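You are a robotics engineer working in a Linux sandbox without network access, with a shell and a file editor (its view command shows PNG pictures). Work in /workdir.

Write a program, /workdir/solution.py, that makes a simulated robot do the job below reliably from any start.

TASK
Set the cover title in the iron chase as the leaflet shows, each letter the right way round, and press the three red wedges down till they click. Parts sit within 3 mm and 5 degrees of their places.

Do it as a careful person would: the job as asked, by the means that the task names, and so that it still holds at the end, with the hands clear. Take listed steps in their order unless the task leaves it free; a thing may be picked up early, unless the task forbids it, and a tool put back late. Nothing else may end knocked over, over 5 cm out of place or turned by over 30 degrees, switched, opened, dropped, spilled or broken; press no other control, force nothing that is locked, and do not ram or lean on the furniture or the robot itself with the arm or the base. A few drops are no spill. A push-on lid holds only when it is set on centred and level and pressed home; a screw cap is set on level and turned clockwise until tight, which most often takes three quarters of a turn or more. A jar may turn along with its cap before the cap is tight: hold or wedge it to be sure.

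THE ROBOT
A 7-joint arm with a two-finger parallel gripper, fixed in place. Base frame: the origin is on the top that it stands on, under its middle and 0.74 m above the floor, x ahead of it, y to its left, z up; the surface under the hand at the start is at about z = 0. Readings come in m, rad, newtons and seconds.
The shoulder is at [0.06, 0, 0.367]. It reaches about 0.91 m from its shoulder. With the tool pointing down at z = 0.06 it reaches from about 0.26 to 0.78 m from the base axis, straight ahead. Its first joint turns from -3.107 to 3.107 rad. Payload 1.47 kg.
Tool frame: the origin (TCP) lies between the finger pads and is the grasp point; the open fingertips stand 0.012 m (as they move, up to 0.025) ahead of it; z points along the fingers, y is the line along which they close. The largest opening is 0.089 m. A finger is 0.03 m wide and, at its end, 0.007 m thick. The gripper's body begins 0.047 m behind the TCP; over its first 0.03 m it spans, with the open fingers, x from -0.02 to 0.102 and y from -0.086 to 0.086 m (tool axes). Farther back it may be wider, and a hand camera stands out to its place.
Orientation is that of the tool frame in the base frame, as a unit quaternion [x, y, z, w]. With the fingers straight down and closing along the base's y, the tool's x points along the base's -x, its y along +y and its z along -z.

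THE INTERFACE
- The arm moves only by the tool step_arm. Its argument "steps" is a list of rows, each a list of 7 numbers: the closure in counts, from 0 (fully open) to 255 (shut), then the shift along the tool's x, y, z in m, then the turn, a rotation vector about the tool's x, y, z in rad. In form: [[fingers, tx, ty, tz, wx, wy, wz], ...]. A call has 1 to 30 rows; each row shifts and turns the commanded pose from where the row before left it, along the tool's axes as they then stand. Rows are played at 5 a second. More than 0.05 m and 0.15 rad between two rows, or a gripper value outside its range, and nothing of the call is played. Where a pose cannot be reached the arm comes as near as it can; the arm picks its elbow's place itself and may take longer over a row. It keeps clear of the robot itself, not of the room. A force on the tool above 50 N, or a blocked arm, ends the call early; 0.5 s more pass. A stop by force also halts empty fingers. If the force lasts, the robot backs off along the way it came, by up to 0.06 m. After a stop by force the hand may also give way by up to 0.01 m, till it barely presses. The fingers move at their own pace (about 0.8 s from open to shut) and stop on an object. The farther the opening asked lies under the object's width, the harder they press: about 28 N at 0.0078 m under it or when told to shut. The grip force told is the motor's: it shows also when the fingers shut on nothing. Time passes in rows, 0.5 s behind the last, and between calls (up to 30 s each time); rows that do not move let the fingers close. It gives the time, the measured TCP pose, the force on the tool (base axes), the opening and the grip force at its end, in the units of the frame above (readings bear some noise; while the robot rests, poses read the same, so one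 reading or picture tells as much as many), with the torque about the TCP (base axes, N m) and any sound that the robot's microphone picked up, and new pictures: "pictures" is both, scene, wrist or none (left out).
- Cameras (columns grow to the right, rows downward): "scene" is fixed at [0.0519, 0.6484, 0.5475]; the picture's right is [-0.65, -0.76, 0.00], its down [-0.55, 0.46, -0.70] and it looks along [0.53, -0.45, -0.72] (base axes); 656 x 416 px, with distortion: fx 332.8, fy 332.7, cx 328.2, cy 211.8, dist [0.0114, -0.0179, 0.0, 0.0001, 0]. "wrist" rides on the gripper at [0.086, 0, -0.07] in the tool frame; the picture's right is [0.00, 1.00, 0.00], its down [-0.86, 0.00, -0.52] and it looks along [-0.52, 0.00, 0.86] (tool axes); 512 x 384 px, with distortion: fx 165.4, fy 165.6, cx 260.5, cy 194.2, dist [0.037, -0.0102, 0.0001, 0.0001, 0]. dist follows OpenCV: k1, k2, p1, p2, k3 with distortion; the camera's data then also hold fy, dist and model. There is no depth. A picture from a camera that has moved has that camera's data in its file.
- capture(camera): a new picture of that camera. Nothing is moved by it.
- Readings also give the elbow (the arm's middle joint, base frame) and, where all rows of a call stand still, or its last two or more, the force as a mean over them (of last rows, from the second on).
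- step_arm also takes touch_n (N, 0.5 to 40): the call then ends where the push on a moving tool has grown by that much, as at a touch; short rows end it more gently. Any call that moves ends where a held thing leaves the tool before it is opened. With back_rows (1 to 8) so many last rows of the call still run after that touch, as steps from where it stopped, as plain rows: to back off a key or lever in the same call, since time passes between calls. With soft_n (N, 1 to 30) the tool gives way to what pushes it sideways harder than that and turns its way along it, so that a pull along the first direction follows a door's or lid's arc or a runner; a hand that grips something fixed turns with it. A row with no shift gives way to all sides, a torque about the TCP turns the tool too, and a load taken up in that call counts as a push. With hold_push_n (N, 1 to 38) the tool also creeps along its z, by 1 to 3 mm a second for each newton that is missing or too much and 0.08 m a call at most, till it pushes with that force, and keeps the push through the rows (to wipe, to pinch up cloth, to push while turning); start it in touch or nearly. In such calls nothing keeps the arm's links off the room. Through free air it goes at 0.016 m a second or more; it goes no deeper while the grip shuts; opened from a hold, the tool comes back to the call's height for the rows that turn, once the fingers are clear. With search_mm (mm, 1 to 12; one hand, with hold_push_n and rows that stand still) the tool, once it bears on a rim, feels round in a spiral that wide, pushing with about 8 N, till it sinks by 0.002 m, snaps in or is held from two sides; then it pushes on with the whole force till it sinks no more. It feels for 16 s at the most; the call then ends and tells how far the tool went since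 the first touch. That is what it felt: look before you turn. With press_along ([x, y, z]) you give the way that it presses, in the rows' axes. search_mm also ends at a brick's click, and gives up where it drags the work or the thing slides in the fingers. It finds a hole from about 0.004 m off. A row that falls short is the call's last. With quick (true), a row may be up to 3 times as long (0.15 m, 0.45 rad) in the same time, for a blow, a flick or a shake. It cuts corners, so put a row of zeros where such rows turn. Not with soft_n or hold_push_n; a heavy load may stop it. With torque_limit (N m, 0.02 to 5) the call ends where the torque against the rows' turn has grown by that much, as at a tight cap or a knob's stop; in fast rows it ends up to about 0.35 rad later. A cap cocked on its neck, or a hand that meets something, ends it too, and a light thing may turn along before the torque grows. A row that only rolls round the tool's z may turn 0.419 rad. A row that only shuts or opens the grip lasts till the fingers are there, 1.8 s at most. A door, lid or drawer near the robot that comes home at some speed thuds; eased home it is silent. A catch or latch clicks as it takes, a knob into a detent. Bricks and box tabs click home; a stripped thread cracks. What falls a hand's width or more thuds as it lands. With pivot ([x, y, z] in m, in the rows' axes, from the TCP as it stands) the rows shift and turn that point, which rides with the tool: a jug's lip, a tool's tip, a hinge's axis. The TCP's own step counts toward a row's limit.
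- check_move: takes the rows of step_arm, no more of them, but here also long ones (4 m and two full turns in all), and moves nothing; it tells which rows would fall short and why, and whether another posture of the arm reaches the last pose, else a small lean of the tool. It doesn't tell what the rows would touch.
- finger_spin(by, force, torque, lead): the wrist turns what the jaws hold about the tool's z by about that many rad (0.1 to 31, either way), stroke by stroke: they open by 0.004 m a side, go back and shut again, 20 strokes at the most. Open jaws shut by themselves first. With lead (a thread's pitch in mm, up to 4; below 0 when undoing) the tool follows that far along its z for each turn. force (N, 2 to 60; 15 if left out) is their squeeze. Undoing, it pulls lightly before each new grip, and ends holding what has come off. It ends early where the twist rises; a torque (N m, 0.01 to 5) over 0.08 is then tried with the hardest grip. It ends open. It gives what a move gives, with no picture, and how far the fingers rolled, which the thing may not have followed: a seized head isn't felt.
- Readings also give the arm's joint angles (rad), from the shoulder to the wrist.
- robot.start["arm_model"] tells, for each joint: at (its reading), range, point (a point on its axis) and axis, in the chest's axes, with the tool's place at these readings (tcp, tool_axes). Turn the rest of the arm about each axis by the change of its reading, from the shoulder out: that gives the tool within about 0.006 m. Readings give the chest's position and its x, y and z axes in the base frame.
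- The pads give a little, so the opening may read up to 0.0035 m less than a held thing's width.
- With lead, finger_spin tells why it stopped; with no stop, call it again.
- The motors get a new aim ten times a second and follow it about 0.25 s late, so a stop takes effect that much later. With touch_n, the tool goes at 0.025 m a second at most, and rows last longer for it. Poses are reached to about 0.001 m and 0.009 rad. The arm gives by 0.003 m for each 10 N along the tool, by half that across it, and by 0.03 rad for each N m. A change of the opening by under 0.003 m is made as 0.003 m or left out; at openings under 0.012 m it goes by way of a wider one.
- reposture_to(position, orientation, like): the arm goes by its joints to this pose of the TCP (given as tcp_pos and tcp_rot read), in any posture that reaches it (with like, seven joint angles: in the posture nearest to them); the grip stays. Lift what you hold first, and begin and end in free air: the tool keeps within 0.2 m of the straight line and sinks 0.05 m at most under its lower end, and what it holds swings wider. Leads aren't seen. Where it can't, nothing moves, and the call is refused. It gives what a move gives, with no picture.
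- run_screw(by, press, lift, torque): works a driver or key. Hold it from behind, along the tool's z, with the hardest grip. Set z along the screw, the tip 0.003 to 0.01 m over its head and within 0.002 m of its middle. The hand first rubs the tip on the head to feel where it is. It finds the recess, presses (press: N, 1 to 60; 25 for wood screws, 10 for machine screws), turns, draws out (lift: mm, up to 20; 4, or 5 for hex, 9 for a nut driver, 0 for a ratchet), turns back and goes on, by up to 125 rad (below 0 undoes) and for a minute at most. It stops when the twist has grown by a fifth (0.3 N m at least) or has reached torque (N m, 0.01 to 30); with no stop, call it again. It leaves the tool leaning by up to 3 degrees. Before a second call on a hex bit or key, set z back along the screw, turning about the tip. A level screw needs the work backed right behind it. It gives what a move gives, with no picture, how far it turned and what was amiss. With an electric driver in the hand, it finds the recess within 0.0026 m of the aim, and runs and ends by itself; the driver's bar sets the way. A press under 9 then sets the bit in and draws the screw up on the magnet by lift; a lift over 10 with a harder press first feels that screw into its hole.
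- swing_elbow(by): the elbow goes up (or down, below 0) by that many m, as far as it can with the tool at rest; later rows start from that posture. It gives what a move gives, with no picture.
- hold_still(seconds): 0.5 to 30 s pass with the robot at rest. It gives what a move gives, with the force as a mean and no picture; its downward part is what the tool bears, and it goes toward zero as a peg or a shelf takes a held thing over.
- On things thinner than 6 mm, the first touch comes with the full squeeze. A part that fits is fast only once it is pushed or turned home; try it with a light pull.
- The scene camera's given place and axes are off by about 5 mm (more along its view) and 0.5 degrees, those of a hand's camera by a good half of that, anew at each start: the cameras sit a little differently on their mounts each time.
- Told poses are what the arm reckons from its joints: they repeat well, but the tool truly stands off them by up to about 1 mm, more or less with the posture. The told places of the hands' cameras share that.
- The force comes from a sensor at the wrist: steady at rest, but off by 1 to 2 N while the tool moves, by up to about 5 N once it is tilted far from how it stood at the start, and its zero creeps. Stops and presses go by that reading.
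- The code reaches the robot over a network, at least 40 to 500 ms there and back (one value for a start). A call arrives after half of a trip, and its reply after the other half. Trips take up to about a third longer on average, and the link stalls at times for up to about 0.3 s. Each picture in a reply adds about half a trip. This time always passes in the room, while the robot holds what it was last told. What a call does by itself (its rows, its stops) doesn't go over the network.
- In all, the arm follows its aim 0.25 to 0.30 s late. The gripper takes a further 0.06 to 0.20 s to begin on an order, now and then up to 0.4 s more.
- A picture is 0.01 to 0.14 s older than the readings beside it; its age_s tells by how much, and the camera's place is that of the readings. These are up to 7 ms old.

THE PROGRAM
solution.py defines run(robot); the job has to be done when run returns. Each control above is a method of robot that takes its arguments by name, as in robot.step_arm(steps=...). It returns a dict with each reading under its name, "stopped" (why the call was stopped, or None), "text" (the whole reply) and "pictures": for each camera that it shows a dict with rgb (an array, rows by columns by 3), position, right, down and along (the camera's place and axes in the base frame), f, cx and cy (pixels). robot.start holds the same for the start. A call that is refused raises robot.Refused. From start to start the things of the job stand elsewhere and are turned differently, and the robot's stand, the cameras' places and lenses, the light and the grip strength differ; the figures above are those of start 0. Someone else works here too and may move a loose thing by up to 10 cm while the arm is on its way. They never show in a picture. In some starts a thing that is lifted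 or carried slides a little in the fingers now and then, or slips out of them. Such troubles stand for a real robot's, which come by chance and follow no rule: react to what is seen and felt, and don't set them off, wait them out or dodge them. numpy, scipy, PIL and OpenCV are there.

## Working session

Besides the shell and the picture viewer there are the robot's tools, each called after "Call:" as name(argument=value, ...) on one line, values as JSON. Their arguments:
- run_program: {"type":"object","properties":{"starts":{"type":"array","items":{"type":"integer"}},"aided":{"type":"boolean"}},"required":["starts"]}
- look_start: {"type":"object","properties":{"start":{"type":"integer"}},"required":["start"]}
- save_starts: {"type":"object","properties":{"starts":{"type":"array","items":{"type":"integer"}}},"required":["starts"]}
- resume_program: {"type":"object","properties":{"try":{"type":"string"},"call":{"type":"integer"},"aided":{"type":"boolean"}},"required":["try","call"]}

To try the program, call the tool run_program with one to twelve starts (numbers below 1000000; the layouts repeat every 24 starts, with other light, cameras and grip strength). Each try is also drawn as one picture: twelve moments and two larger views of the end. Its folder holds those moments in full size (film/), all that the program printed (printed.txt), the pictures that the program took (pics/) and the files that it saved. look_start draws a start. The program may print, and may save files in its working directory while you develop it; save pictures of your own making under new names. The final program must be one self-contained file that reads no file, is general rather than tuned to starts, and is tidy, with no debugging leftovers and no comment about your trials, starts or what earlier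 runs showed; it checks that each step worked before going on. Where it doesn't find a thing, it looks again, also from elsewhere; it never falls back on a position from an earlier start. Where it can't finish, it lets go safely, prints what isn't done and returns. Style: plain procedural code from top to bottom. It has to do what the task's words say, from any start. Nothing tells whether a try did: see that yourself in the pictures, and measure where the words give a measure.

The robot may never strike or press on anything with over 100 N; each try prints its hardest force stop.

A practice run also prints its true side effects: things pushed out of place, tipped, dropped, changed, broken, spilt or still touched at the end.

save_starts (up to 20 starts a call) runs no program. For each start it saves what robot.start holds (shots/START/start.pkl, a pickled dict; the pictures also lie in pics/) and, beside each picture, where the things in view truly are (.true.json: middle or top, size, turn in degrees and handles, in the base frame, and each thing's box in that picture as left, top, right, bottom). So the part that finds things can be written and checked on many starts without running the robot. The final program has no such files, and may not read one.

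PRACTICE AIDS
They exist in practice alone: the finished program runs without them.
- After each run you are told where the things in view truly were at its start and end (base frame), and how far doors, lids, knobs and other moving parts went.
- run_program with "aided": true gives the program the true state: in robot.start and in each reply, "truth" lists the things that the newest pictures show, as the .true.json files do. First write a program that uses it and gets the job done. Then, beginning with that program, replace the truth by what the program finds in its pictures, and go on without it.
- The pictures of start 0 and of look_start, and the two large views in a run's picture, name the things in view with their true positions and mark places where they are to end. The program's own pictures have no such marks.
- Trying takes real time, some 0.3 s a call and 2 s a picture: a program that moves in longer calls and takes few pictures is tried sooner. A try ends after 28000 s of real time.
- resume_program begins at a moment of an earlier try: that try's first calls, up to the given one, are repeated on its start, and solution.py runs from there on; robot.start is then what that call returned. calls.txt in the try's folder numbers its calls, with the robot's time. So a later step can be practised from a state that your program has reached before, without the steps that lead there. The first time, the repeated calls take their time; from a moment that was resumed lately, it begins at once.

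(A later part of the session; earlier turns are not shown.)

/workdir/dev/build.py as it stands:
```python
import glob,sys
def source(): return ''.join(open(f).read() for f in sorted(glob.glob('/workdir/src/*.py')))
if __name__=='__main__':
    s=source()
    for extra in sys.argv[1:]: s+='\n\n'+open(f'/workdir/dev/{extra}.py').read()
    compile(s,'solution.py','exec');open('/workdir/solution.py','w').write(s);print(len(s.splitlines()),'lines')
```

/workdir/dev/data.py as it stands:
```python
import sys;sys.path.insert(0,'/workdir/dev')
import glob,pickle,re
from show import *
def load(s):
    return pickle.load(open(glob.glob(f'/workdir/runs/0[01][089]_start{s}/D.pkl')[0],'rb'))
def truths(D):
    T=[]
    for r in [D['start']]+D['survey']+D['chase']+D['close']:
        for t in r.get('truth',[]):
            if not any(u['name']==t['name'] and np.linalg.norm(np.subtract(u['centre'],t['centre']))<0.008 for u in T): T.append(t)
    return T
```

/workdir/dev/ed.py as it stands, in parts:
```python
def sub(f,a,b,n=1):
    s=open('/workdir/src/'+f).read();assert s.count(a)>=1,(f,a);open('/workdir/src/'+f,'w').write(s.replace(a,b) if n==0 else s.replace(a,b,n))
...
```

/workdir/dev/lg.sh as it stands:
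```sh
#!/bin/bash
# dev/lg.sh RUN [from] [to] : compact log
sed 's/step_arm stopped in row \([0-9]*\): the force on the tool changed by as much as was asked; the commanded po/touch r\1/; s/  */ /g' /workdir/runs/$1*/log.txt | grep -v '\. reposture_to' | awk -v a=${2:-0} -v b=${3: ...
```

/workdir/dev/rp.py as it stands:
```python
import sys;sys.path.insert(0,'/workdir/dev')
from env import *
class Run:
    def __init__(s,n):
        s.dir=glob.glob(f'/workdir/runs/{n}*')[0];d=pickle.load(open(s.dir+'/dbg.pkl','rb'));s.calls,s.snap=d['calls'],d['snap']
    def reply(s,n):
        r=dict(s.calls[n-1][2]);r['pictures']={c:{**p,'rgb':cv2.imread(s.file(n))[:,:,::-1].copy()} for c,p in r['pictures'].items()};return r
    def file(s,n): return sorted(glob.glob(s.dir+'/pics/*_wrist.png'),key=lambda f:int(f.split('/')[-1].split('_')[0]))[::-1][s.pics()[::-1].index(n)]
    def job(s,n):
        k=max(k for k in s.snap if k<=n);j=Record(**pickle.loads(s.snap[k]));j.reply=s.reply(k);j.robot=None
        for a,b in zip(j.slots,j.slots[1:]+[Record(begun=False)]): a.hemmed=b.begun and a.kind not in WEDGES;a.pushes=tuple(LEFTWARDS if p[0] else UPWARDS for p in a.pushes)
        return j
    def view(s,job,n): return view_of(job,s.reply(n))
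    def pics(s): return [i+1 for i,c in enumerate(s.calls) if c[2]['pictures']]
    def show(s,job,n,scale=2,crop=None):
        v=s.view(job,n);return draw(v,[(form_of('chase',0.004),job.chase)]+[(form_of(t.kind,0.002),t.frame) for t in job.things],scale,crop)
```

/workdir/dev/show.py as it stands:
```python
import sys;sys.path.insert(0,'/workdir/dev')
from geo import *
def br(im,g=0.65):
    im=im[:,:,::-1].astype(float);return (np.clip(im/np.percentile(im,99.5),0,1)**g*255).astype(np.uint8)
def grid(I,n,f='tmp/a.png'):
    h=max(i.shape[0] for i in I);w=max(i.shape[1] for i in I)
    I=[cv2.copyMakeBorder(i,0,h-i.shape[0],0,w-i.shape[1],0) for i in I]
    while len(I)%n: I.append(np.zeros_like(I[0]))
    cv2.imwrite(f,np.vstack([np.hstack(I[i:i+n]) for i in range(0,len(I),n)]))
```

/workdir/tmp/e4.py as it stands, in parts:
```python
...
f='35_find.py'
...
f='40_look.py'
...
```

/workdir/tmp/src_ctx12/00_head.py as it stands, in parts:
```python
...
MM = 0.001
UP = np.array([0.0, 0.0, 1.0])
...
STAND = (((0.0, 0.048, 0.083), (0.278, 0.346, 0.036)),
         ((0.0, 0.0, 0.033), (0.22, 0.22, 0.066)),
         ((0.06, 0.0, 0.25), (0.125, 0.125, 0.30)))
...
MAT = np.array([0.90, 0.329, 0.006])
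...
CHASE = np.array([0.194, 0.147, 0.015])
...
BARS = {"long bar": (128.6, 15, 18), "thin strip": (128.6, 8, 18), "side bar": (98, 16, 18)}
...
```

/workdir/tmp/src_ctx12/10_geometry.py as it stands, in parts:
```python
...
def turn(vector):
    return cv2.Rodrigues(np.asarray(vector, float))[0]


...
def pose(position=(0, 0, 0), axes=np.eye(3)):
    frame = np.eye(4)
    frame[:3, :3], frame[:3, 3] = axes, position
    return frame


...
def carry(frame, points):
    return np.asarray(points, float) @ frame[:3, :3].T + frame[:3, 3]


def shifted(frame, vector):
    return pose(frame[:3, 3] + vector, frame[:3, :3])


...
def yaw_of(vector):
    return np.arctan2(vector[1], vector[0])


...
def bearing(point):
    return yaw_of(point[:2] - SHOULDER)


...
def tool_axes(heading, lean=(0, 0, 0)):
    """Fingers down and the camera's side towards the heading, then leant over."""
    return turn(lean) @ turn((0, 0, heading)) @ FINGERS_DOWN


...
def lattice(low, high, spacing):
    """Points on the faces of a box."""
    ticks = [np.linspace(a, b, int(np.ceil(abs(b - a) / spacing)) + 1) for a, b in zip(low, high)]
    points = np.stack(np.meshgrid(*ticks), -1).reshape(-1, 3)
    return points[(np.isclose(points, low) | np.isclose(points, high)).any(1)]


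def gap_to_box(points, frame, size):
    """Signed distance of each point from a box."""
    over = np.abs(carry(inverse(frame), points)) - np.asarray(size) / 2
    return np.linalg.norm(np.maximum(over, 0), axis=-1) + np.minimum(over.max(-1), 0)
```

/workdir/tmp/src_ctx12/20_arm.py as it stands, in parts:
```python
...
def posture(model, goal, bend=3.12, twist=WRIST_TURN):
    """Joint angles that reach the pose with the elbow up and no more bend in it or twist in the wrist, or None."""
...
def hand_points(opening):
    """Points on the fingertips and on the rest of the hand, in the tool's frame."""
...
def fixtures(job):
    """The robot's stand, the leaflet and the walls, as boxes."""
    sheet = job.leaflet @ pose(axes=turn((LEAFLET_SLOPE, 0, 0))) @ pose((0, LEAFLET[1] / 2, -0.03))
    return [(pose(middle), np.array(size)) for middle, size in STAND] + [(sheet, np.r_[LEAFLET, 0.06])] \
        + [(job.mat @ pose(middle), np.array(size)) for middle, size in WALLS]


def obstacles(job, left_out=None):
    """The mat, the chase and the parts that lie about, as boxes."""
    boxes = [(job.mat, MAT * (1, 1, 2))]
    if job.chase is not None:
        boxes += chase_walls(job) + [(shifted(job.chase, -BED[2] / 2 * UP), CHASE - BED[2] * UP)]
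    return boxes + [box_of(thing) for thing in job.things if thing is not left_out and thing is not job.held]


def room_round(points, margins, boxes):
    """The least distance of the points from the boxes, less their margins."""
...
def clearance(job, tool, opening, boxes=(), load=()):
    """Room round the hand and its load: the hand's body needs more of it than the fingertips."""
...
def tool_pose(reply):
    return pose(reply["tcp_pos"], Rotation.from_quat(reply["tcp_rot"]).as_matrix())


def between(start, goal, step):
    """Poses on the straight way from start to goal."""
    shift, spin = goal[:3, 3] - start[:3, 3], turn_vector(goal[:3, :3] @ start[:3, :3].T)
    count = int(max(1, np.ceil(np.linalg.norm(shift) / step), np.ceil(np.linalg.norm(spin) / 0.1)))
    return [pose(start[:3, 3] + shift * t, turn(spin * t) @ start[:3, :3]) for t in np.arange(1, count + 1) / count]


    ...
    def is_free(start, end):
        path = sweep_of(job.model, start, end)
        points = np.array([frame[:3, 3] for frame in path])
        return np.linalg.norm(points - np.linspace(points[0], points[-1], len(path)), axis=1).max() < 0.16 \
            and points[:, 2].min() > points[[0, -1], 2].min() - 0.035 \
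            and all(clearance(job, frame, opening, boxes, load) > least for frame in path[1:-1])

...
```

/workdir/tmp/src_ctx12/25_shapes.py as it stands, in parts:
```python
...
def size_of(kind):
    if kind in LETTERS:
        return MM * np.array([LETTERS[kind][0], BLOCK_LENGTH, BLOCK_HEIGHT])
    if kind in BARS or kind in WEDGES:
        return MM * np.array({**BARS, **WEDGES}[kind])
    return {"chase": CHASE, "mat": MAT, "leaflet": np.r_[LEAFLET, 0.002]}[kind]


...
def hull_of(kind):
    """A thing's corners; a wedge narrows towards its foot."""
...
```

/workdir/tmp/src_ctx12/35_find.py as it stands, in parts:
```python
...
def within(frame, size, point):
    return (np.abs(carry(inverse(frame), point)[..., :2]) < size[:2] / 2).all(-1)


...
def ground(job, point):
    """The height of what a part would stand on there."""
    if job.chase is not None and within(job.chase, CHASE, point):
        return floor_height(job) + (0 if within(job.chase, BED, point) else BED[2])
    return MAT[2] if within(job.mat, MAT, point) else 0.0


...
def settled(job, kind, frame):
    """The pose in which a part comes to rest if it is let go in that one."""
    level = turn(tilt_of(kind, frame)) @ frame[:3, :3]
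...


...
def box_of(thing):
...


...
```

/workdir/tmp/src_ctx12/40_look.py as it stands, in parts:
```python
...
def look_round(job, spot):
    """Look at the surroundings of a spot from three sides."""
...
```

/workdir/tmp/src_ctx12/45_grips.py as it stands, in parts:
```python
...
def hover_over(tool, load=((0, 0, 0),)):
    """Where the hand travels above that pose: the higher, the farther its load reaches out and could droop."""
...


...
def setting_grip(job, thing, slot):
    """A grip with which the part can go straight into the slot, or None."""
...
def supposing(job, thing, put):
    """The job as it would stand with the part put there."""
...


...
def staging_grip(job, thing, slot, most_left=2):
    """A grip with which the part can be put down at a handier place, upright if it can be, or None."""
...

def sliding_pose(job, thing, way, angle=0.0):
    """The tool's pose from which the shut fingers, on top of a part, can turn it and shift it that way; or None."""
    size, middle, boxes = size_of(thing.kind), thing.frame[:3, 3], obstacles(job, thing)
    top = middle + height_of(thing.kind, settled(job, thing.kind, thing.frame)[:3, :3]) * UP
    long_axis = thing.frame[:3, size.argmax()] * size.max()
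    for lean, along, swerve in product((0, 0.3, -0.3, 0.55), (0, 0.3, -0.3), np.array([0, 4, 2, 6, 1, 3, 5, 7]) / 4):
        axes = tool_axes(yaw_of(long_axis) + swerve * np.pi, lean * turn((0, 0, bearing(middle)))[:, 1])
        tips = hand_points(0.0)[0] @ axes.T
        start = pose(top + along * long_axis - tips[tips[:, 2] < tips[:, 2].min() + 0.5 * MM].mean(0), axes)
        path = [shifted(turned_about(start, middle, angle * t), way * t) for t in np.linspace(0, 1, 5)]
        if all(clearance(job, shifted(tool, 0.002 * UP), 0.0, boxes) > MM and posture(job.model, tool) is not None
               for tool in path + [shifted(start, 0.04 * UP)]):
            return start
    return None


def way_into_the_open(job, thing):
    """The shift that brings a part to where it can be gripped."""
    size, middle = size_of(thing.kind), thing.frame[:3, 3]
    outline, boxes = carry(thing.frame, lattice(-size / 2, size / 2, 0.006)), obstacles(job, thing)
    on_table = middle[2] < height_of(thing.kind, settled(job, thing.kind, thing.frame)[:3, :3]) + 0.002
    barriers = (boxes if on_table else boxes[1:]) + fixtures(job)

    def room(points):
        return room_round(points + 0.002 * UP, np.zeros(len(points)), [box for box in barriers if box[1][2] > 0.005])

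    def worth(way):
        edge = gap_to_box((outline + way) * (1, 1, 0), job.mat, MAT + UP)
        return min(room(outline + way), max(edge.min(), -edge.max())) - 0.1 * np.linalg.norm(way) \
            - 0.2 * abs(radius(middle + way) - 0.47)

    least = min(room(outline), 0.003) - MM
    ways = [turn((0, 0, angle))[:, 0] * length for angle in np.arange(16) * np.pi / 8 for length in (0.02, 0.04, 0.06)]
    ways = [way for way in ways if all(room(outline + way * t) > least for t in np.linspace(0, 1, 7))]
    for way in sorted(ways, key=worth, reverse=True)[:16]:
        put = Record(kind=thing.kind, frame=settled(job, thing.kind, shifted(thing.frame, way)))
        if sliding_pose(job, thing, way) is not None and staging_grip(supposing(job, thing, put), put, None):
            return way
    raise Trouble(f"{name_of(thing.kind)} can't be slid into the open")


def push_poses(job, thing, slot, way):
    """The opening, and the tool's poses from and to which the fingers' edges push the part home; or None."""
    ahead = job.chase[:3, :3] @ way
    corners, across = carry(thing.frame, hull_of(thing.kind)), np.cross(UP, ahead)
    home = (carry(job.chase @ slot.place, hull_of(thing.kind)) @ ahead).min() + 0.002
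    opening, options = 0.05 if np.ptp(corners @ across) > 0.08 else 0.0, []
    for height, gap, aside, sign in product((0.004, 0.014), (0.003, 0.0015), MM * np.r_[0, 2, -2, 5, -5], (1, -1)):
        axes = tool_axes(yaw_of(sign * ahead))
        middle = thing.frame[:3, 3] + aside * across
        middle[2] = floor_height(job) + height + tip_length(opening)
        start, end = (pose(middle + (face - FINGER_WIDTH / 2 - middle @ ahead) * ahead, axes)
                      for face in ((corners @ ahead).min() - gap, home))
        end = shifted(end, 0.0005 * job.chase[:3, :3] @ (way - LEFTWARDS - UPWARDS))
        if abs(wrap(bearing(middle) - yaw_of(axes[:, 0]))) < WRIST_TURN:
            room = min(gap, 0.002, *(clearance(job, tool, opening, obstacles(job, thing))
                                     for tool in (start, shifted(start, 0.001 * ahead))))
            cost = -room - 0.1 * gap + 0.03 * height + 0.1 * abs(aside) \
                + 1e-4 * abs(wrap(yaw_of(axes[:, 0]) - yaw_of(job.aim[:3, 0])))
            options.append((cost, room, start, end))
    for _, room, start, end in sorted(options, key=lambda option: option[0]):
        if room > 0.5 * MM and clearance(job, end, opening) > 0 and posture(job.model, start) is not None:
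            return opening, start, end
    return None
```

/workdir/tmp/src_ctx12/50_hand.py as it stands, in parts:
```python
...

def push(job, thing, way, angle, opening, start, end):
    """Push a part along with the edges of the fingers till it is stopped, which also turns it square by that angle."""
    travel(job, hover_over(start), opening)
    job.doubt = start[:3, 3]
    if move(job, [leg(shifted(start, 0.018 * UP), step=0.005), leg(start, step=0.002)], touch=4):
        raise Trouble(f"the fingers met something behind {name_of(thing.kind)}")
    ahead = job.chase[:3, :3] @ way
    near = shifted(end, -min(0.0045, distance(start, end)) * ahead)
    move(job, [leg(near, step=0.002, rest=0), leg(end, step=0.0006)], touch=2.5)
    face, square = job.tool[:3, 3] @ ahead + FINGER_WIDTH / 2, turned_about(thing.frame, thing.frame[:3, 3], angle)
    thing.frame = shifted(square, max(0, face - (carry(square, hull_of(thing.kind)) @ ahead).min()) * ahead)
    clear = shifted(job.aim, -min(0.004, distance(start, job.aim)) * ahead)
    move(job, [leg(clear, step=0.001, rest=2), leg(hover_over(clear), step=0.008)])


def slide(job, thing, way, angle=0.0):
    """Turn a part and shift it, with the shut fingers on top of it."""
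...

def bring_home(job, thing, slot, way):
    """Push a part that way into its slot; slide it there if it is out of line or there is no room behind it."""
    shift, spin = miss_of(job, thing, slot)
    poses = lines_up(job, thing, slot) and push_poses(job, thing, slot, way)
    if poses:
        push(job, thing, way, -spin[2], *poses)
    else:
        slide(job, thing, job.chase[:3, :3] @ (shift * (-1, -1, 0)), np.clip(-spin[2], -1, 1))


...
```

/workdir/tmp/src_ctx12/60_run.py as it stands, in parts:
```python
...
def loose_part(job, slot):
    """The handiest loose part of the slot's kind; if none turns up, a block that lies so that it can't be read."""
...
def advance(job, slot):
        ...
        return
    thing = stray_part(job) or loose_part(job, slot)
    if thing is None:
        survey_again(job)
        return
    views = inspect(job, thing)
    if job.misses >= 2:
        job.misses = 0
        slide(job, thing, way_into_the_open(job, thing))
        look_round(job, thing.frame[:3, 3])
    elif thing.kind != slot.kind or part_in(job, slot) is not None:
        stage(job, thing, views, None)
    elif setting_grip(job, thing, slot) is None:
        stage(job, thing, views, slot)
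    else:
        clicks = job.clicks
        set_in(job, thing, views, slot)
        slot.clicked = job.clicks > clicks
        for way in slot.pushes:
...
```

```bash
cd /workdir && cat dev/env.py && cat src/25_shapes.py && grep -n "^def " src/30_sight.py src/35_find.py && sed -n '/^def ground/,/^def /p;/^def settled/,/^def /p;/^def box_of/,/^def /p;/^def within/,/^def /p' src/35_find.py src/30_sight.py
```

```text
import sys;sys.path.insert(0,'/workdir/dev')
import data,build,glob,pickle,time
from show import br,grid
from data import load,truths
for _f in sorted(glob.glob('/workdir/src/*.py')): exec(compile(open(_f).read(),_f,'exec'))
np.set_printoptions(precision=2,suppress=True,linewidth=160)
def V(job,r):
    job.reply=r;job.tool=tool_pose(r);return view_of(job,r)
def tframe(t): return flat(*t['centre'],np.radians(t['yaw']))
def draw(view,items,scale=2,crop=None):
    im=cv2.resize(br(view.rgb),None,fx=scale,fy=scale,interpolation=cv2.INTER_CUBIC)
    for form,frame,*rest in items:
        P,pl,n,sh=trace(view,form,frame)
        for p in pl[sh>0.05]:
            q=(p+0.5+0.5j)*scale-0.5-0.5j
            if 0<=q.real<im.shape[1] and 0<=q.imag<im.shape[0]: cv2.circle(im,(int(q.real*8),int(q.imag*8)),6,(255,0,255),-1,cv2.LINE_AA,3)
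        if rest:
            q=pixels(view,frame[:3,3])*scale
            if abs(q)<5000: cv2.putText(im,rest[0],(int(q.real)+15,int(q.imag)-15),0,0.55,(255,0,0),2)
    if crop is not None:
        c,h=crop;q=pixels(view,np.array(c))*scale
        return cv2.getRectSubPix(im,(h,h),(float(q.real),float(q.imag)))
    return im[:int(310*scale)]
MO=pickle.load(open('/workdir/tmp/mounts.pkl','rb'))
def setup(s,calibrated=True):
    D=load(s);job=Record(mount=MO[s][0].copy() if calibrated else np.eye(4),chase=None,things=[])
    scene=view_of(job,D['start'],'scene');job.mat=D['mat'];job.leaflet=job.mat@pose((0,0.18,0))
    sv=[view_of(job,r) for r in D['survey']]
    return D,job,scene,sv
def tint(job,views):
    P=carry(job.mat,np.array(list(product(np.linspace(-.42,.42,40),np.linspace(-.14,.14,14),[MAT[2]]))))
    return np.median(np.concatenate([sample(v.chroma,pixels(v,P))[sample(v.free,pixels(v,P))>0.9] for v in views]),0)
_view_of=view_of
def view_of(job,reply,camera='wrist'):
    v=_view_of(job,reply,camera);p=reply['pictures'][camera];h,w=p['rgb'].shape[:2]
    v.rgb=cv2.remap(p['rgb'],*cv2.initUndistortRectifyMap(v.lens,np.array(p['dist']),None,v.lens,(w,h),cv2.CV_32FC1),cv2.INTER_CUBIC).astype(np.float32);return v


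# ---------------------------------------------------------------- shapes

def stretch(start, end, faces, spacing, inked=False):
    """Points along an edge, each with the edge's direction and the normals of the faces beside it."""
    start, end = np.asarray(start, float), np.asarray(end, float)
    length = np.linalg.norm(end - start)
    count = int(max(1, round(length / spacing)))
    return [(start + (end - start) * (i + 0.5) / count, (end - start) / length, faces, inked) for i in range(count)]


def solid_edges(corners, spacing):
    hull = ConvexHull(corners)
    edges = []
    for facet, others in enumerate(hull.neighbors):
        for other in others[others > facet]:
            faces = hull.equations[[facet, other], :3]
            if faces[0] @ faces[1] < 0.9:
                ends = hull.points[np.intersect1d(hull.simplices[facet], hull.simplices[other])]
                edges += stretch(*ends, faces, spacing)
    return edges


def corners_of(size):
    return lattice(-np.asarray(size) / 2, np.asarray(size) / 2, 1)


def form_from(edges):
    points, along, faces, inked = map(np.array, zip(*edges))
    return Record(points=points, along=along, faces=faces.transpose(1, 0, 2), inked=inked)


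def sides_of(polygon):
    return zip(polygon, np.roll(polygon, -1, axis=0))


def size_of(kind):
    if kind in LETTERS:
        return MM * np.array([LETTERS[kind][0], BLOCK_LENGTH, BLOCK_HEIGHT])
    if kind in BARS or kind in WEDGES:
        return MM * np.array({**BARS, **WEDGES}[kind])
    return {"chase": CHASE, "mat": MAT, "leaflet": np.r_[LEAFLET, 0.002]}[kind]


def glyph_of(kind):
    return [MM * np.array([point.split(",") for point in outline.split()], float)
            for outline in LETTERS[kind][1].split("|")]


@lru_cache(None)
def hull_of(kind):
    """A thing's corners; a wedge narrows towards its foot."""
    corners = corners_of(size_of(kind))
    if kind not in WEDGES:
        return corners
    top, foot = corners[corners[:, 2] > 0], corners[corners[:, 2] < 0]
    return np.r_[top, top - WEDGE_SHOULDER * UP, foot - np.sign(foot) * (*WEDGE_TAPER, 0)]


@lru_cache(None)
def form_of(kind, spacing):
    """The edges that a thing of this kind shows."""
    size = size_of(kind)
    corners, edges = hull_of(kind).copy(), []
    top = corners[:, 2] > 0
    if kind in LETTERS:
        corners[top, 2] -= RELIEF
        for start, end in (side for outline in glyph_of(kind) for side in sides_of(outline)):
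            outward = np.cross(np.r_[end - start, 0], UP) / np.linalg.norm(end - start)
            for height, wall in ((size[2] / 2, -outward), (size[2] / 2 - RELIEF, outward)):
                edges += stretch((*start, height), (*end, height), (UP, wall), 0.8 * spacing, inked=True)
    elif kind == "chase":
        for start, end in sides_of(np.array([(-1, -1), (1, -1), (1, 1), (-1, 1)]) * BED[:2] / 2):
            inward = np.r_[-(start + end) / np.linalg.norm(start + end), 0]
            for height, face in ((size[2] / 2, UP), (size[2] / 2 - BED[2], inward)):
                edges += stretch((*start, height), (*end, height), (face, face), spacing)
    elif kind in ("mat", "leaflet"):
        for start, end in sides_of(corners[top][[0, 1, 3, 2]]):
            edges += stretch(start, end, (UP, UP), spacing)
        return form_from(edges)
    return form_from(edges + solid_edges(corners, spacing))


def likenesses(kind):
    """The turns after which a part looks and fits as before."""
    turns = [np.eye(3)]
    if kind not in LETTERS or kind in SAME_WHEN_TURNED:
        turns.append(np.diag([-1.0, -1.0, 1.0]))
    if kind in BARS:
        turns += [np.diag([1.0, -1.0, -1.0]), np.diag([-1.0, 1.0, -1.0])]
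    return turns


def ways_to_lie(kind):
    """The turns that lay an upright part on its other faces, the likeliest first."""
    end = side = np.pi / 2
    if kind in WEDGES:
        end, side = np.arctan2(size_of(kind)[2] - WEDGE_SHOULDER, WEDGE_TAPER)
    turns = [(side, 0, 0), (0, end, 0)]
    if kind not in BARS:
        turns += [(np.pi, 0, 0)]
    if len(likenesses(kind)) == 1:
        turns += [(-side, 0, 0), (0, -end, 0)]
    return [turn(vector) for vector in turns]


@lru_cache(None)
def ups_of(kind):
    """The directions in a part that point up when it rests on one of its faces."""
    ups = [(axes @ same)[2] for axes in [np.eye(3)] + ways_to_lie(kind) for same in likenesses(kind)]
    return np.unique(np.round(ups, 9) + 0.0, axis=0)


def up_of(kind, axes):
    """The one of those directions that points most nearly up."""
    return max(ups_of(kind), key=lambda up: axes[2] @ up)


def height_of(kind, axes):
    """How far the middle of a part lies above its lowest corner."""
    return -(hull_of(kind) @ axes[2]).min()
src/30_sight.py:5:def blurred(image, sigma):
src/30_sight.py:11:def slope(image):
src/30_sight.py:16:def view_of(job, reply, camera="wrist"):
src/30_sight.py:49:def eye_of(view):
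src/30_sight.py:53:def pixels(view, points):
src/30_sight.py:59:def sample(image, places):
src/30_sight.py:68:def hidden(points, eye, boxes):
src/30_sight.py:80:def trace(view, form, frames):
src/30_sight.py:93:def response(view, inked, places, normals):
src/30_sight.py:99:def fit(views, form, frame, prior, boxes=(), spreads=(2.0, 1.2, 0.7, 0.5), mount=None):
src/30_sight.py:143:def scores_of(view, form, frames, shifts):
src/30_sight.py:157:def search(views, form, frames, reach, step):
src/30_sight.py:169:def support(views, form, frame, boxes=()):
src/30_sight.py:182:def face_of(kind):
src/30_sight.py:193:def legibility(views, kind, frame):
src/35_find.py:5:def outline_filter(size, yaw, cell, rim):
src/35_find.py:14:def level_prior(z):
src/35_find.py:19:def find_mat(views):
src/35_find.py:45:def refit_mat(job, views):
src/35_find.py:51:def find_leaflet(job, views):
src/35_find.py:61:def within(frame, size, point):
src/35_find.py:65:def floor_height(job):
src/35_find.py:69:def chase_walls(job):
src/35_find.py:78:def ground(job, point):
src/35_find.py:85:def tilt_of(kind, frame):
src/35_find.py:90:def settled(job, kind, frame):
src/35_find.py:96:def resting_prior(job, kind, guess, firm):
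src/35_find.py:108:def lies_flat(job, kind, frame):
src/35_find.py:113:def is_sunk(job, kind, frame):
src/35_find.py:120:def resting_poses(job, kind, spot, axes, yaws):
src/35_find.py:136:def fallen_poses(job, kind, spot, axes, yaws):
src/35_find.py:145:def sharpness(view, point):
src/35_find.py:151:def views_on(job, views, point, count):
src/35_find.py:160:def cue_maps(job, views, middle, size):
src/35_find.py:179:def tint_of(job, views):
src/35_find.py:187:def hue_of(job, views, kind, frame, boxes):
src/35_find.py:198:def peaks(maps, cue, size, least):
src/35_find.py:210:def find_chase(job, views):
src/35_find.py:226:def box_of(thing):
src/35_find.py:230:def appraise(job, views, kind, frame, others, loose=False):
src/35_find.py:249:def candidates(job, views, options, spot, yaws, reach, others, poses=resting_poses):
src/35_find.py:263:def recognise(job, views, options, spot, yaws, reach, poses=resting_poses):
src/35_find.py:270:def overlap(thing, other):
src/35_find.py:275:def lying(kinds):
src/35_find.py:279:def upright(kinds):
src/35_find.py:283:def unaccounted(job, kinds):
src/35_find.py:288:def scan(job, views, middle, size, thorough=True):
src/35_find.py:321:def scan_chase(job, views, middle, reach):
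def within(frame, size, point):
    return (np.abs(carry(inverse(frame), point)[..., :2]) < size[:2] / 2).all(-1)


def floor_height(job):
def ground(job, point):
    """The height of what a part would stand on there."""
    if job.chase is not None and within(job.chase, CHASE, point):
        return floor_height(job) + (0 if within(job.chase, BED, point) else BED[2])
    return MAT[2] if within(job.mat, MAT, point) else 0.0


def tilt_of(kind, frame):
def settled(job, kind, frame):
    """The pose in which a part comes to rest if it is let go in that one."""
    level = turn(tilt_of(kind, frame)) @ frame[:3, :3]
    return pose((*frame[:2, 3], ground(job, frame[:3, 3]) + height_of(kind, level)), level)


def resting_prior(job, kind, guess, firm):
def box_of(thing):
    return thing.frame, size_of(thing.kind)


def appraise(job, views, kind, frame, others, loose=False):
```

```bash
cd /workdir && cat > dev/exp8.py <<'EOF'
RESUME=('059_start358', 73)
_survey8 = survey
def survey(job):
    _survey8(job)
    job.aim = job.tool = tool_pose(job.reply)
    job.opening = job.reply['opening']
    bar = min([t for t in job.things if t.kind == 'long bar'], key=lambda t: t.frame[0, 3])
    bar.frame = shifted(bar.frame, (-0.014, -0.046, 0))
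_adv = advance
def advance(job, slot):
    if slot.tries > 4 or slot is not job.slots[0]: raise SystemExit
    return _adv(job, slot)
_run2 = run
def run(robot):
    try: _run2(robot)
    except SystemExit: pass
_begin8 = begin
def begin(robot):
    if 'arm_model' not in robot.start: robot.start['arm_model'] = pickle.load(open('/workdir/shots/0/start.pkl', 'rb'))['arm_model']
    return _begin8(robot)
EOF
python dev/build.py dbg exp8
```

```text
2294 lines
```

Call:
resume_program(try="058_start358", call=93)

```text
start 358: the program ran to its end; ended at 276 s after 31 calls; force stops 0; side effects: none; picture: runs/060_start358/film.png
truly, at the start (base frame, m): iron chase middle [0.239, 0.342, 0.014], turned -11.0 degrees; letter n block middle [0.297, 0.5, 0.018], turned -11.0 degrees; letter e block middle [0.168, 0.69, 0.018], turned 105.0 degrees; letter d block middle [0.436, 0.215, 0.018], turned -18.0 degrees; letter r block middle [0.438, 0.713, 0.018], turned 130.0 degrees; letter a block middle [0.219, 0.699, 0.018], turned -99.0 degrees; letter g block middle [0.267, 0.549, 0.018], turned -81.0 degrees; flower block middle [0.464, 0.398, 0.018], turned -109.0 degrees; letter y block middle [0.149, 0.561, 0.016], turned -28.0 degrees; letter r block middle [0.431, 0.524, 0.018], turned 174.0 degrees; letter a block middle [0.271, 0.711, 0.018], turned 78.0 degrees; letter i block middle [0.135, 0.613, 0.006], turned 167.0 degrees; letter d block middle [0.355, 0.545, 0.018], turned -24.0 degrees; flower block middle [0.232, 0.205, 0.018], turned -161.0 degrees; long bar middle [0.34, 0.06, 0.015], turned -54.0 degrees; long bar middle [0.198, 0.116, 0.015], turned 93.0 degrees
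truly, at the end (base frame, m): iron chase middle [0.239, 0.342, 0.014], turned -11.0 degrees; letter n block middle [0.297, 0.5, 0.018], turned -11.0 degrees; letter e block middle [0.168, 0.69, 0.018], turned 105.0 degrees; letter d block middle [0.436, 0.215, 0.018], turned -18.0 degrees; letter r block middle [0.438, 0.713, 0.018], turned 130.0 degrees; letter a block middle [0.219, 0.699, 0.018], turned -99.0 degrees; letter g block middle [0.267, 0.549, 0.018], turned -81.0 degrees; flower block middle [0.464, 0.398, 0.018], turned -109.0 degrees; letter y block middle [0.149, 0.561, 0.016], turned -28.0 degrees; letter r block middle [0.431, 0.524, 0.018], turned 174.0 degrees; letter a block middle [0.271, 0.711, 0.018], turned 78.0 degrees; letter i block middle [0.135, 0.613, 0.006], turned 167.0 degrees; letter d block middle [0.355, 0.545, 0.018], turned -24.0 degrees; flower block middle [0.232, 0.205, 0.018], turned -161.0 degrees; long bar middle [0.34, 0.06, 0.015], turned -54.0 degrees; long bar middle [0.188, 0.057, 0.015], turned 93.0 degrees
Looking again: there is no way to grip the long bar.
Looking again: the long bar is not where it was.
Looking again: there is no way to grip the long bar.
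cpu 6 mem 174 real 190 s, sim 276 s, troubles 3
```

```bash
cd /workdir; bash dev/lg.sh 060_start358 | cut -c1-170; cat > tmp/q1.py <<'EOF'
import sys;sys.path.insert(0,'dev')
from rp import *
R=Run(sys.argv[1])
for n in range(int(sys.argv[2]),int(sys.argv[3])+1):
    name,k,o=R.calls[n-1]
    print(n,name,{a:(b if a!='steps' else len(b)) for a,b in k.items() if a not in('like','orientation','position','pictures','press_along')},np.array(o['tcp_pos'])*1e3,np.array(o['contact_force']),np.array(o['joint angles']),'z',tool_pose(o)[:3,2],'x',tool_pose(o)[:3,0],(o['stopped'] or '')[:50])
EOF
python tmp/q1.py 060_start358 5 31
```

```text
 0 205.3 advance <long bar>
 0 205.3 inspect [long bar [184.8 70.3 14.8] m0.76 r0.00]
 2 209.0 refresh [13.2 2.1 0.4] [ 8.4 -2.7 0.6]
 2 209.0 stage [long bar [187.5 57.3 15.2] up[0.0 0.1 1.0] m0.76 r0.00] <long bar>
 2 209.0 TROUBLE in pick : there is no way to grip the long bar
 2 209.0 recover
 2 209.0 free_hand
 3 209.0 . hold_still [0.68, 0.01, 0.06, 2.87, 0.11, 0.5, 2.53]
 3 211.3 advance <long bar>
 3 211.3 inspect [long bar [187.5 57.3 15.2] up[0.0 0.1 1.0] m0.76 r0.00]
 7 221.3 forget [long bar [187.5 57.3 15.2] up[0.0 0.1 1.0] m0.76 r0.00]
 7 221.3 TROUBLE in refresh : the long bar is not where it was
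 7 221.3 recover
 7 221.3 free_hand
 8 221.3 . hold_still [0.33, -0.02, -0.14, 2.89, -0.12, 0.52, -2.51]
 8 222.7 look_round
 14 232.9 scan for ['long bar', 'long bar'] found [long bar [186.4 57.1 15.1] m0.75 r0.00]
 14 232.9 advance <long bar>
 14 232.9 inspect [long bar [186.4 57.1 15.1] m0.75 r0.00]
 16 235.8 refresh [-0.8 -0.2 -0.1] [-0.0 0.0 0.1]
 16 235.8 stage [long bar [186.2 57.9 15.0] m0.75 r0.00] <long bar>
 16 235.8 TROUBLE in pick : there is no way to grip the long bar
 16 235.8 recover
 16 235.8 free_hand
 17 235.8 . hold_still [0.7, -0.12, 0.03, 2.86, 0.2, 0.89, 1.35]
 17 238.3 advance <long bar>
 17 238.3 inspect [long bar [186.2 57.9 15.0] m0.75 r0.00]
 19 240.2 refresh [0.2 0.1 0.0] [ 0.0 -0.0 0.0]
 19 240.2 slide [long bar [186.3 57.7 15.0] m0.75 r0.00]
 19 240.2 by [50.3 32.7 0.0] 0 deg
 23 251.6 ! touch r3s [-0.1 0.1 0.6]
 25 261.8 look_round
 31 276.2 forget [long bar [241.7 81.1 15.0] m0.75 r0.00]
 31 276.2 scan for ['long bar', 'long bar'] found [long bar [188.9 57.7 15.1] m0.79 r0.00]
 31 276.2 END [False, False, False]
5 step_arm {'steps': 1} [213.4  60.7  88.6] [-0.5 -0.3 -0.1] [ 0.5   0.04 -0.11  2.88 -0.01  0.73  2.31] z [-0.44 -0.19 -0.88] x [-0.25 -0.91  0.33] 
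6 reposture_to {} [284.7  37.5  95.1] [-0.4 -0.4 -0.2] [ 0.33 -0.02 -0.14  2.89 -0.12  0.52 -2.51] z [-0.23 -0.1  -0.97] x [-0.92  0.34  0.18] 
7 step_arm {'steps': 1} [284.7  37.5  95.1] [-0.5 -0.2 -0.1] [ 0.33 -0.02 -0.14  2.89 -0.12  0.52 -2.51] z [-0.23 -0.1  -0.97] x [-0.92  0.34  0.18] 
8 hold_still {'seconds': 0.5} [284.7  37.5  95.1] [-0.6 -0.4 -0.2] [ 0.33 -0.02 -0.14  2.89 -0.12  0.52 -2.51] z [-0.23 -0.1  -0.97] x [-0.92  0.34  0.18] 
9 reposture_to {} [304.6  34.1 106.9] [-0.7 -0.4  0.1] [ 0.31 -0.03 -0.15  2.83 -0.11  0.59 -2.53] z [-0.23 -0.1  -0.97] x [-0.92  0.34  0.18] 
10 step_arm {'steps': 1} [304.4  34.3 106.8] [-0.7 -0.5  0.2] [ 0.32 -0.03 -0.15  2.83 -0.12  0.58 -2.53] z [-0.23 -0.1  -0.97] x [-0.92  0.34  0.18] 
11 reposture_to {} [238.7  60.5 123.5] [-0.2  0.1 -0.4] [ 0.37 -0.06 -0.02  2.8  -0.04  0.9  -1.23] z [-0.44 -0.2  -0.88] x [-0.09  0.98 -0.18] 
12 step_arm {'steps': 1} [239.1  60.4 123.5] [0. 0. 0.] [ 0.37 -0.05 -0.02  2.8  -0.04  0.9  -1.23] z [-0.44 -0.2  -0.88] x [-0.09  0.98 -0.18] 
13 reposture_to {} [224.   93.8 122.9] [-0.3  0.   0.2] [ 0.36 -0.06  0.13  2.8   0.05  0.89  1.23] z [-0.44 -0.2  -0.88] x [ 0.67 -0.72 -0.17] 
14 step_arm {'steps': 1} [224.1  93.8 123. ] [-0.4 -0.2  0.2] [ 0.36 -0.06  0.13  2.8   0.05  0.89  1.22] z [-0.44 -0.19 -0.88] x [ 0.67 -0.72 -0.18] 
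15 reposture_to {} [173.  138.2 127.4] [-0.4 -0.3  0.3] [ 0.7  -0.12  0.03  2.86  0.19  0.89  1.35] z [-0.43 -0.2  -0.88] x [ 0.67 -0.72 -0.17] 
16 step_arm {'steps': 1} [173.5 138.  127.4] [-0.3 -0.5  0.3] [ 0.7  -0.12  0.03  2.86  0.2   0.89  1.35] z [-0.44 -0.19 -0.88] x [ 0.67 -0.72 -0.18] 
17 hold_still {'seconds': 0.5} [173.5 138.  127.4] [-0.3 -0.3  0.3] [ 0.7  -0.12  0.03  2.86  0.2   0.89  1.35] z [-0.44 -0.19 -0.88] x [ 0.67 -0.72 -0.18] 
18 reposture_to {} [173.3 139.2 127.1] [-0.2 -0.6  0.2] [ 0.7  -0.12  0.04  2.85  0.19  0.9   1.36] z [-0.44 -0.2  -0.88] x [ 0.67 -0.72 -0.17] 
19 step_arm {'steps': 1} [173.3 139.2 127.1] [-0.2 -0.4  0.2] [ 0.7  -0.12  0.04  2.85  0.19  0.9   1.36] z [-0.44 -0.2  -0.88] x [ 0.67 -0.72 -0.17] 
20 step_arm {'steps': 2} [173.3 139.2 127. ] [-0.1 -0.6  0.1] [ 0.7  -0.12  0.04  2.85  0.19  0.9   1.36] z [-0.44 -0.2  -0.88] x [ 0.67 -0.72 -0.17] 
21 reposture_to {} [177.3  93.7  91.7] [-0.1 -0.1  0. ] [ 0.62 -0.2   0.    3.1   0.12  0.53  0.46] z [-0.27 -0.12 -0.96] x [ 0.96  0.04 -0.28] 
22 step_arm {'steps': 30, 'touch_n': 3} [176.9  94.3  52.1] [-0.4 -0.1  0.3] [0.65 0.09 0.03 3.07 0.27 0.28 0.36] z [-0.27 -0.12 -0.95] x [ 0.96  0.04 -0.28] 
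23 step_arm {'steps': 6, 'touch_n': 3} [177.   94.3  52.1] [-0.1  0.1  0.6] [0.65 0.09 0.03 3.07 0.26 0.28 0.36] z [-0.27 -0.12 -0.96] x [ 0.96  0.04 -0.28] stopped in row 3: the force on the tool changed by
24 step_arm {'steps': 27, 'touch_n': 15, 'hold_push_n': 4} [232.4 117.7  36.1] [-0.4 -0.3  0.2] [ 0.63  0.27 -0.02  2.86  0.2   0.31  0.36] z [-0.27 -0.12 -0.96] x [ 0.96  0.03 -0.28] 
25 step_arm {'steps': 11} [232.4 117.8  76.5] [-0.2  0.   0. ] [ 0.65  0.06 -0.07  2.9   0.11  0.49  0.42] z [-0.27 -0.12 -0.96] x [ 0.96  0.03 -0.28] 
26 reposture_to {} [235.1 154.9 122.3] [-0.1 -0.3 -0.1] [ 0.66 -0.13  0.03  2.87  0.11  0.65  1.72] z [-0.22 -0.1  -0.97] x [ 0.43 -0.9  -0.  ] 
27 step_arm {'steps': 2} [236.  154.8 122.8] [-0.1  0.1  0.2] [ 0.65 -0.13  0.03  2.87  0.11  0.65  1.71] z [-0.23 -0.1  -0.97] x [ 0.43 -0.9  -0.01] 
28 reposture_to {} [262.3 100.6 109.5] [-0.1 -0.3  0.1] [ 0.45 -0.1   0.    2.89  0.02  0.59 -1.18] z [-0.22 -0.1  -0.97] x [-0.06  0.99 -0.09] 
29 step_arm {'steps': 1} [262.2 100.5 109.5] [-0.1 -0.2 -0.1] [ 0.46 -0.1   0.    2.89  0.02  0.59 -1.18] z [-0.22 -0.1  -0.97] x [-0.06  0.99 -0.09] 
30 reposture_to {} [269.6  83.7 109.8] [-0.1 -0.1  0.3] [ 0.25 -0.09  0.14  2.89  0.01  0.6   1.16] z [-0.23 -0.1  -0.97] x [ 0.7  -0.71 -0.09] 
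31 step_arm {'steps': 1} [269.7  83.6 109.8] [-0.1 -0.1  0.1] [ 0.25 -0.09  0.14  2.89  0.01  0.6   1.16] z [-0.23 -0.1  -0.97] x [ 0.7  -0.71 -0.09] 
```

```bash
cd /workdir && export OMP_NUM_THREADS=1 OPENBLAS_NUM_THREADS=1 && cat dev/ed.py && cat > tmp/e1.py <<'EOF'
from ed import *
sub('src/45_grips.py', '''def sliding_pose(job, thing, way, angle=0.0):
''', '''def fingertip_at(point, heading, lean):
    """The pose of the shut hand, leant away from the robot, whose lowest point is there."""
    axes = tool_axes(heading, lean * turn((0, 0, bearing(point)))[:, 1])
    tips = hand_points(0.0)[0] @ axes.T
    return pose(point - tips[tips[:, 2] < tips[:, 2].min() + 0.5 * MM].mean(0), axes)


def shoving_poses(job, thing, way):
    """The tool's poses from and to which the shut fingers, behind a part, can shove it that way; or None."""
    ahead, middle, boxes = way / np.linalg.norm(way), thing.frame[:3, 3], obstacles(job, thing)
    corners, across = carry(thing.frame, hull_of(thing.kind)), np.cross(UP, ahead)
    low = np.r_[middle[:2], max(corners[:, 2].min(), ground(job, middle + way)) + 0.004]
    for aside, lean, swerve in product((0, 0.2, -0.2, 0.4, -0.4), (0, 0.3, -0.3, 0.55, 0.8), (2, 6, 0, 4, 1, 3, 5, 7)):
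        start = fingertip_at(low + aside * np.ptp(corners @ across) * across, yaw_of(ahead) + swerve * np.pi / 4, lean)
        while gap_to_box(carry(start, hand_points(0.0)[0]), *box_of(thing)).min() < 0.005:
            start = shifted(start, -0.002 * ahead)
        end = shifted(start, way + 0.006 * ahead)
        path = [start] + between(start, hover_over(start), 0.02) + between(start, end, 0.015) + [hover_over(end)]
        if all(clearance(job, tool, 0.0, boxes) > 2 * MM for tool in path) \\
                and clearance(job, start, 0.0, [box_of(thing)]) > 2 * MM \\
                and all(posture(job.model, tool) is not None for tool in path):
            return start, end
    return None


def sliding_pose(job, thing, way, angle=0.0):
''')
sub('src/45_grips.py', '''        axes = tool_axes(yaw_of(long_axis) + swerve * np.pi, lean * turn((0, 0, bearing(middle)))[:, 1])
        tips = hand_points(0.0)[0] @ axes.T
        start = pose(top + along * long_axis - tips[tips[:, 2] < tips[:, 2].min() + 0.5 * MM].mean(0), axes)
''', '''        start = fingertip_at(top + along * long_axis, yaw_of(long_axis) + swerve * np.pi, lean)
''')
sub('src/45_grips.py', '''    """The shift that brings a part to where it can be gripped."""
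''', '''    """The shift that brings a part to where it can be gripped, and the poses for shoving it if there are any."""
''')
sub('src/45_grips.py', '''    least = min(room(outline), 0.003) - MM
    ways = [turn((0, 0, angle))[:, 0] * length for angle in np.arange(16) * np.pi / 8 for length in (0.02, 0.04, 0.06)]
    ways = [way for way in ways if all(room(outline + way * t) > least for t in np.linspace(0, 1, 7))]
    for way in sorted(ways, key=worth, reverse=True)[:16]:
        put = Record(kind=thing.kind, frame=settled(job, thing.kind, shifted(thing.frame, way)))
        if sliding_pose(job, thing, way) is not None and staging_grip(supposing(job, thing, put), put, None):
            return way
''', '''    def is_free(way):
        return all(room(outline + way * t) > least for t in np.linspace(0, 1, 7))

    def helps(way):
        put = Record(kind=thing.kind, frame=settled(job, thing.kind, shifted(thing.frame, way)))
        return staging_grip(supposing(job, thing, put), put, None)

    least = min(room(outline), 0.003) - MM
    ways = [turn((0, 0, angle))[:, 0] * length for angle in np.arange(16) * np.pi / 8 for length in (0.02, 0.04, 0.06)]
    ways = sorted(filter(is_free, ways), key=worth, reverse=True)
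    square = [way for way in ways if np.abs(way @ thing.frame[:3, :3]).max() > 0.85 * np.linalg.norm(way)]
    for way in [way for way in square if thing.kind not in BARS or is_free(2 * way)][:12]:  # a bar may swing round
        poses = shoving_poses(job, thing, way)
        if poses and helps(way):
            return way, poses
    for way in ways[:16]:
        if sliding_pose(job, thing, way) is not None and helps(way):
            return way, None
''')
sub('src/50_hand.py', '''def push(job, thing, way, angle, opening, start, end):''', '''def push(job, thing, ahead, angle, opening, start, end):''')
sub('src/50_hand.py', '''    ahead = job.chase[:3, :3] @ way
    near = shifted''', '''    near = shifted''')
sub('src/50_hand.py', '''        push(job, thing, way, -spin[2], *poses)''', '''        push(job, thing, job.chase[:3, :3] @ way, -spin[2], *poses)''')
sub('src/50_hand.py', '''def bring_home(job, thing, slot, way):''', '''def bring_into_the_open(job, thing):
    """Shove a part that can't be gripped to where it can; slide it there if there is no room behind it."""
    way, poses = way_into_the_open(job, thing)
    if poses:
        push(job, thing, way / np.linalg.norm(way), 0.0, 0.0, *poses)
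        thing.examined = False
    else:
        slide(job, thing, way)
    look_round(job, thing.frame[:3, 3])


def bring_home(job, thing, slot, way):''')
sub('src/60_run.py', '''        slide(job, thing, way_into_the_open(job, thing))
        look_round(job, thing.frame[:3, 3])
''', '''        bring_into_the_open(job, thing)
''')
EOF
PYTHONPATH=dev python tmp/e1.py && python dev/build.py && cat > tmp/p7.py <<'EOF'
"""parts put close to the plate: grip, shove, slide or stuck?"""
import sys;sys.path.insert(0,'dev')
from env import *
from multiprocessing import Pool
from collections import Counter
S=pickle.load(open('tmp/scan_old.pkl','rb'))
def one(s):
    D=load(s);job=begin(Record(start=D['start']));job.mat,job.leaflet,job.tint,job.chase,job.things=S[s]
    rng=np.random.default_rng(s);out=[]
    plate=lambda p: gap_to_box(p*(1,1,0)+(0,0,.083),pose(STAND[0][0]),STAND[0][1]).min()
    for slot in job.slots:
        thing=loose_part(job,slot);f0=thing.frame
        if plate(carry(f0,hull_of(thing.kind)))<0.13:
            for k in range(2):
                best=None
                for _ in range(25):
                    a=rng.uniform(0,7);f=settled(job,thing.kind,shifted(f0,rng.uniform(.03,.1)*np.array([np.cos(a),np.sin(a),0])))
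                    pts=carry(f,lattice(-size_of(thing.kind)/2,size_of(thing.kind)/2,.005))
                    if within(job.mat,MAT,pts).all() and room_round(pts,np.zeros(len(pts)),obstacles(job,thing)[1:]+fixtures(job))>0.004 and not within(job.chase,CHASE,f[:3,3]):
                        if best is None or plate(pts)<best[0]: best=(plate(pts),f)
                if best is None or best[0]>0.06: continue
                thing.frame=best[1];t0=time.time()
                if setting_grip(job,thing,slot): r='direct'
                elif staging_grip(job,thing,slot): r='stage'
                else:
                    try:
                        w,p=way_into_the_open(job,thing);thing.frame=settled(job,thing.kind,shifted(thing.frame,w))
                        g=setting_grip(job,thing,slot) or staging_grip(job,thing,slot)
                        r='%s%d%s'%('shove' if p else 'SLIDE',np.linalg.norm(w)*1e3+.5,'' if g else 'X')
                        if p: r+=' lean %.2f aside %.0f'%(np.arccos(-p[0][2,2]),np.cross(w/np.linalg.norm(w),(p[0]-best[1])[:3,3])[2]*1e3)
                    except Trouble: r='STUCK'
                if r not in('direct','stage'): out.append(f'\n  {thing.kind} {np.round(best[1][:3,3]*1e3)} gap {best[0]*1e3:.0f} {r} {time.time()-t0:.0f}s')
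                else: out.append(' '+r[0])
        thing.frame=job.chase@slot.place
    return f'layout {s-24}'+''.join(out) if out else ''
if __name__=='__main__':
    with Pool(2) as p:
        for m in p.imap(one,[int(a) for a in sys.argv[1:]] or range(24,48)):
            if m: print(m,flush=True)
EOF
timeout 560 python tmp/p7.py
```

```text
def sub(f,a,b,n=1):
    s=open('/workdir/src/'+f).read();assert s.count(a)>=1,(f,a);open('/workdir/src/'+f,'w').write(s.replace(a,b) if n==0 else s.replace(a,b,n))
def cut(f,a,b,new):
    s=open('/workdir/src/'+f).read();i=s.index(a);j=s.index(b,i) if b else len(s);open('/workdir/src/'+f,'w').write(s[:i]+new+s[j:])Traceback (most recent call last):
  File "/workdir/tmp/e1.py", line 2, in <module>
    sub('src/45_grips.py', '''def sliding_pose(job, thing, way, angle=0.0):
    ~~~^^^^^^^^^^^^^^^^^^^^^^^^^^^^^^^^^^^^^^^^^^^^^^^^^^^^^^^^^^^^^^^^^^^^
    ''', '''def fingertip_at(point, heading, lean):
    ^^^^^^^^^^^^^^^^^^^^^^^^^^^^^^^^^^^^^^^^^^^^^^^
    ...<24 lines>...
    def sliding_pose(job, thing, way, angle=0.0):
    ^^^^^^^^^^^^^^^^^^^^^^^^^^^^^^^^^^^^^^^^^^^^^
    ''')
    ^^^^
  File "/workdir/dev/ed.py", line 2, in sub
    s=open('/workdir/src/'+f).read();assert s.count(a)>=1,(f,a);open('/workdir/src/'+f,'w').write(s.replace(a,b) if n==0 else s.replace(a,b,n))
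      ~~~~^^^^^^^^^^^^^^^^^^^
FileNotFoundError: [Errno 2] No such file or directory: '/workdir/src/src/45_grips.py'
Traceback (most recent call last):
  File "/workdir/tmp/p7.py", line 3, in <module>
    job,t,slot=case('tmp/fail_drop_26_1.pkl')
               ^^^^
NameError: name 'case' is not defined. Did you mean: 'False'?
```

```bash
cd /workdir && export OMP_NUM_THREADS=1 OPENBLAS_NUM_THREADS=1 && sed -i "s#sub('src/#sub('#" tmp/e1.py && PYTHONPATH=dev python tmp/e1.py && python dev/build.py; cat > tmp/p8.py <<'EOF'
"""parts put close to the plate: grip, shove, slide or stuck?"""
import sys;sys.path.insert(0,'dev')
from env import *
from multiprocessing import Pool
from collections import Counter
S=pickle.load(open('tmp/scan_old.pkl','rb'))
def one(s):
    D=load(s);job=begin(Record(start=D['start']));job.mat,job.leaflet,job.tint,job.chase,job.things=S[s]
    rng=np.random.default_rng(s);out=[]
    plate=lambda p: gap_to_box(p*(1,1,0)+(0,0,.083),pose(STAND[0][0]),STAND[0][1]).min()
    for slot in job.slots:
        thing=loose_part(job,slot);f0=thing.frame
        if plate(carry(f0,hull_of(thing.kind)))<0.13:
            for k in range(2):
                best=None
                for _ in range(25):
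                    a=rng.uniform(0,7);f=settled(job,thing.kind,shifted(f0,rng.uniform(.03,.1)*np.array([np.cos(a),np.sin(a),0])))
                    pts=carry(f,lattice(-size_of(thing.kind)/2,size_of(thing.kind)/2,.005))
                    if within(job.mat,MAT,pts).all() and room_round(pts,np.zeros(len(pts)),obstacles(job,thing)[1:]+fixtures(job))>0.004 and not within(job.chase,CHASE,f[:3,3]):
                        if best is None or plate(pts)<best[0]: best=(plate(pts),f)
                if best is None or best[0]>0.06: continue
                thing.frame=best[1];t0=time.time()
                if setting_grip(job,thing,slot): r='direct'
                elif staging_grip(job,thing,slot): r='stage'
                else:
                    try:
                        w,p=way_into_the_open(job,thing);thing.frame=settled(job,thing.kind,shifted(thing.frame,w))
                        g=setting_grip(job,thing,slot) or staging_grip(job,thing,slot)
                        r='%s%d%s'%('shove' if p else 'SLIDE',np.linalg.norm(w)*1e3+.5,'' if g else 'X')
                        if p: r+=' lean %.2f aside %.0f'%(np.arccos(-p[0][2,2]),np.cross(w/np.linalg.norm(w),(p[0]-best[1])[:3,3])[2]*1e3)
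                    except Trouble: r='STUCK'
                if r not in('direct','stage'): out.append(f'\n  {thing.kind} {np.round(best[1][:3,3]*1e3)} gap {best[0]*1e3:.0f} {r} {time.time()-t0:.0f}s')
                else: out.append(' '+r[0])
        thing.frame=job.chase@slot.place
    return f'layout {s-24}'+''.join(out) if out else ''
if __name__=='__main__':
    with Pool(2) as p:
        for m in p.imap(one,[int(a) for a in sys.argv[1:]] or range(24,48)):
            if m: print(m,flush=True)
EOF
timeout 560 python tmp/p8.py
```

```text
2221 lines
layout 0 s s s s
layout 1 s s s
  side bar [181. 155.  15.] gap 30 shove40 lean 0.55 aside -35 3s s s
layout 2 s s s s s s s s
layout 3 s s
layout 4 d s s s
layout 5 s d s d d d s s s s
layout 6 s d d d s
layout 7 s s s s d s
layout 8 s
layout 10 s s s
  long bar [169. -37.  15.] gap 16 shove60 lean 0.80 aside 41 5s s s
layout 11
  side bar [170. -56.  15.] gap 5 shove60 lean 0.55 aside 40 3s s
layout 12 s s d s s s
layout 13 s d s s s
layout 14
  side bar [193.  -9.  15.] gap 39 shove60 lean 0.55 aside -21 2s s s s
layout 15 s s d d s s s s
layout 16
  N [152. 106.  18.] gap -4 STUCK 15s
  N [132. 119.  18.] gap -18 STUCK 10s s d d s s
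  R [128. 126.  17.] gap -18 STUCK 13s
  R [ 89. 196.  17.] gap -18 STUCK 12s s s s
  D [ 82. 213.  18.] gap -18 STUCK 12s s s
layout 17 s s s s
layout 18 d d s s
layout 19 s d
layout 20 d d s
layout 21 s s d d s s
layout 22
  long bar [173.  36.  15.] gap 23 SLIDE60 13s
  long bar [172.  43.  15.] gap 23 SLIDE60 14s d d s s
layout 23 s s
```

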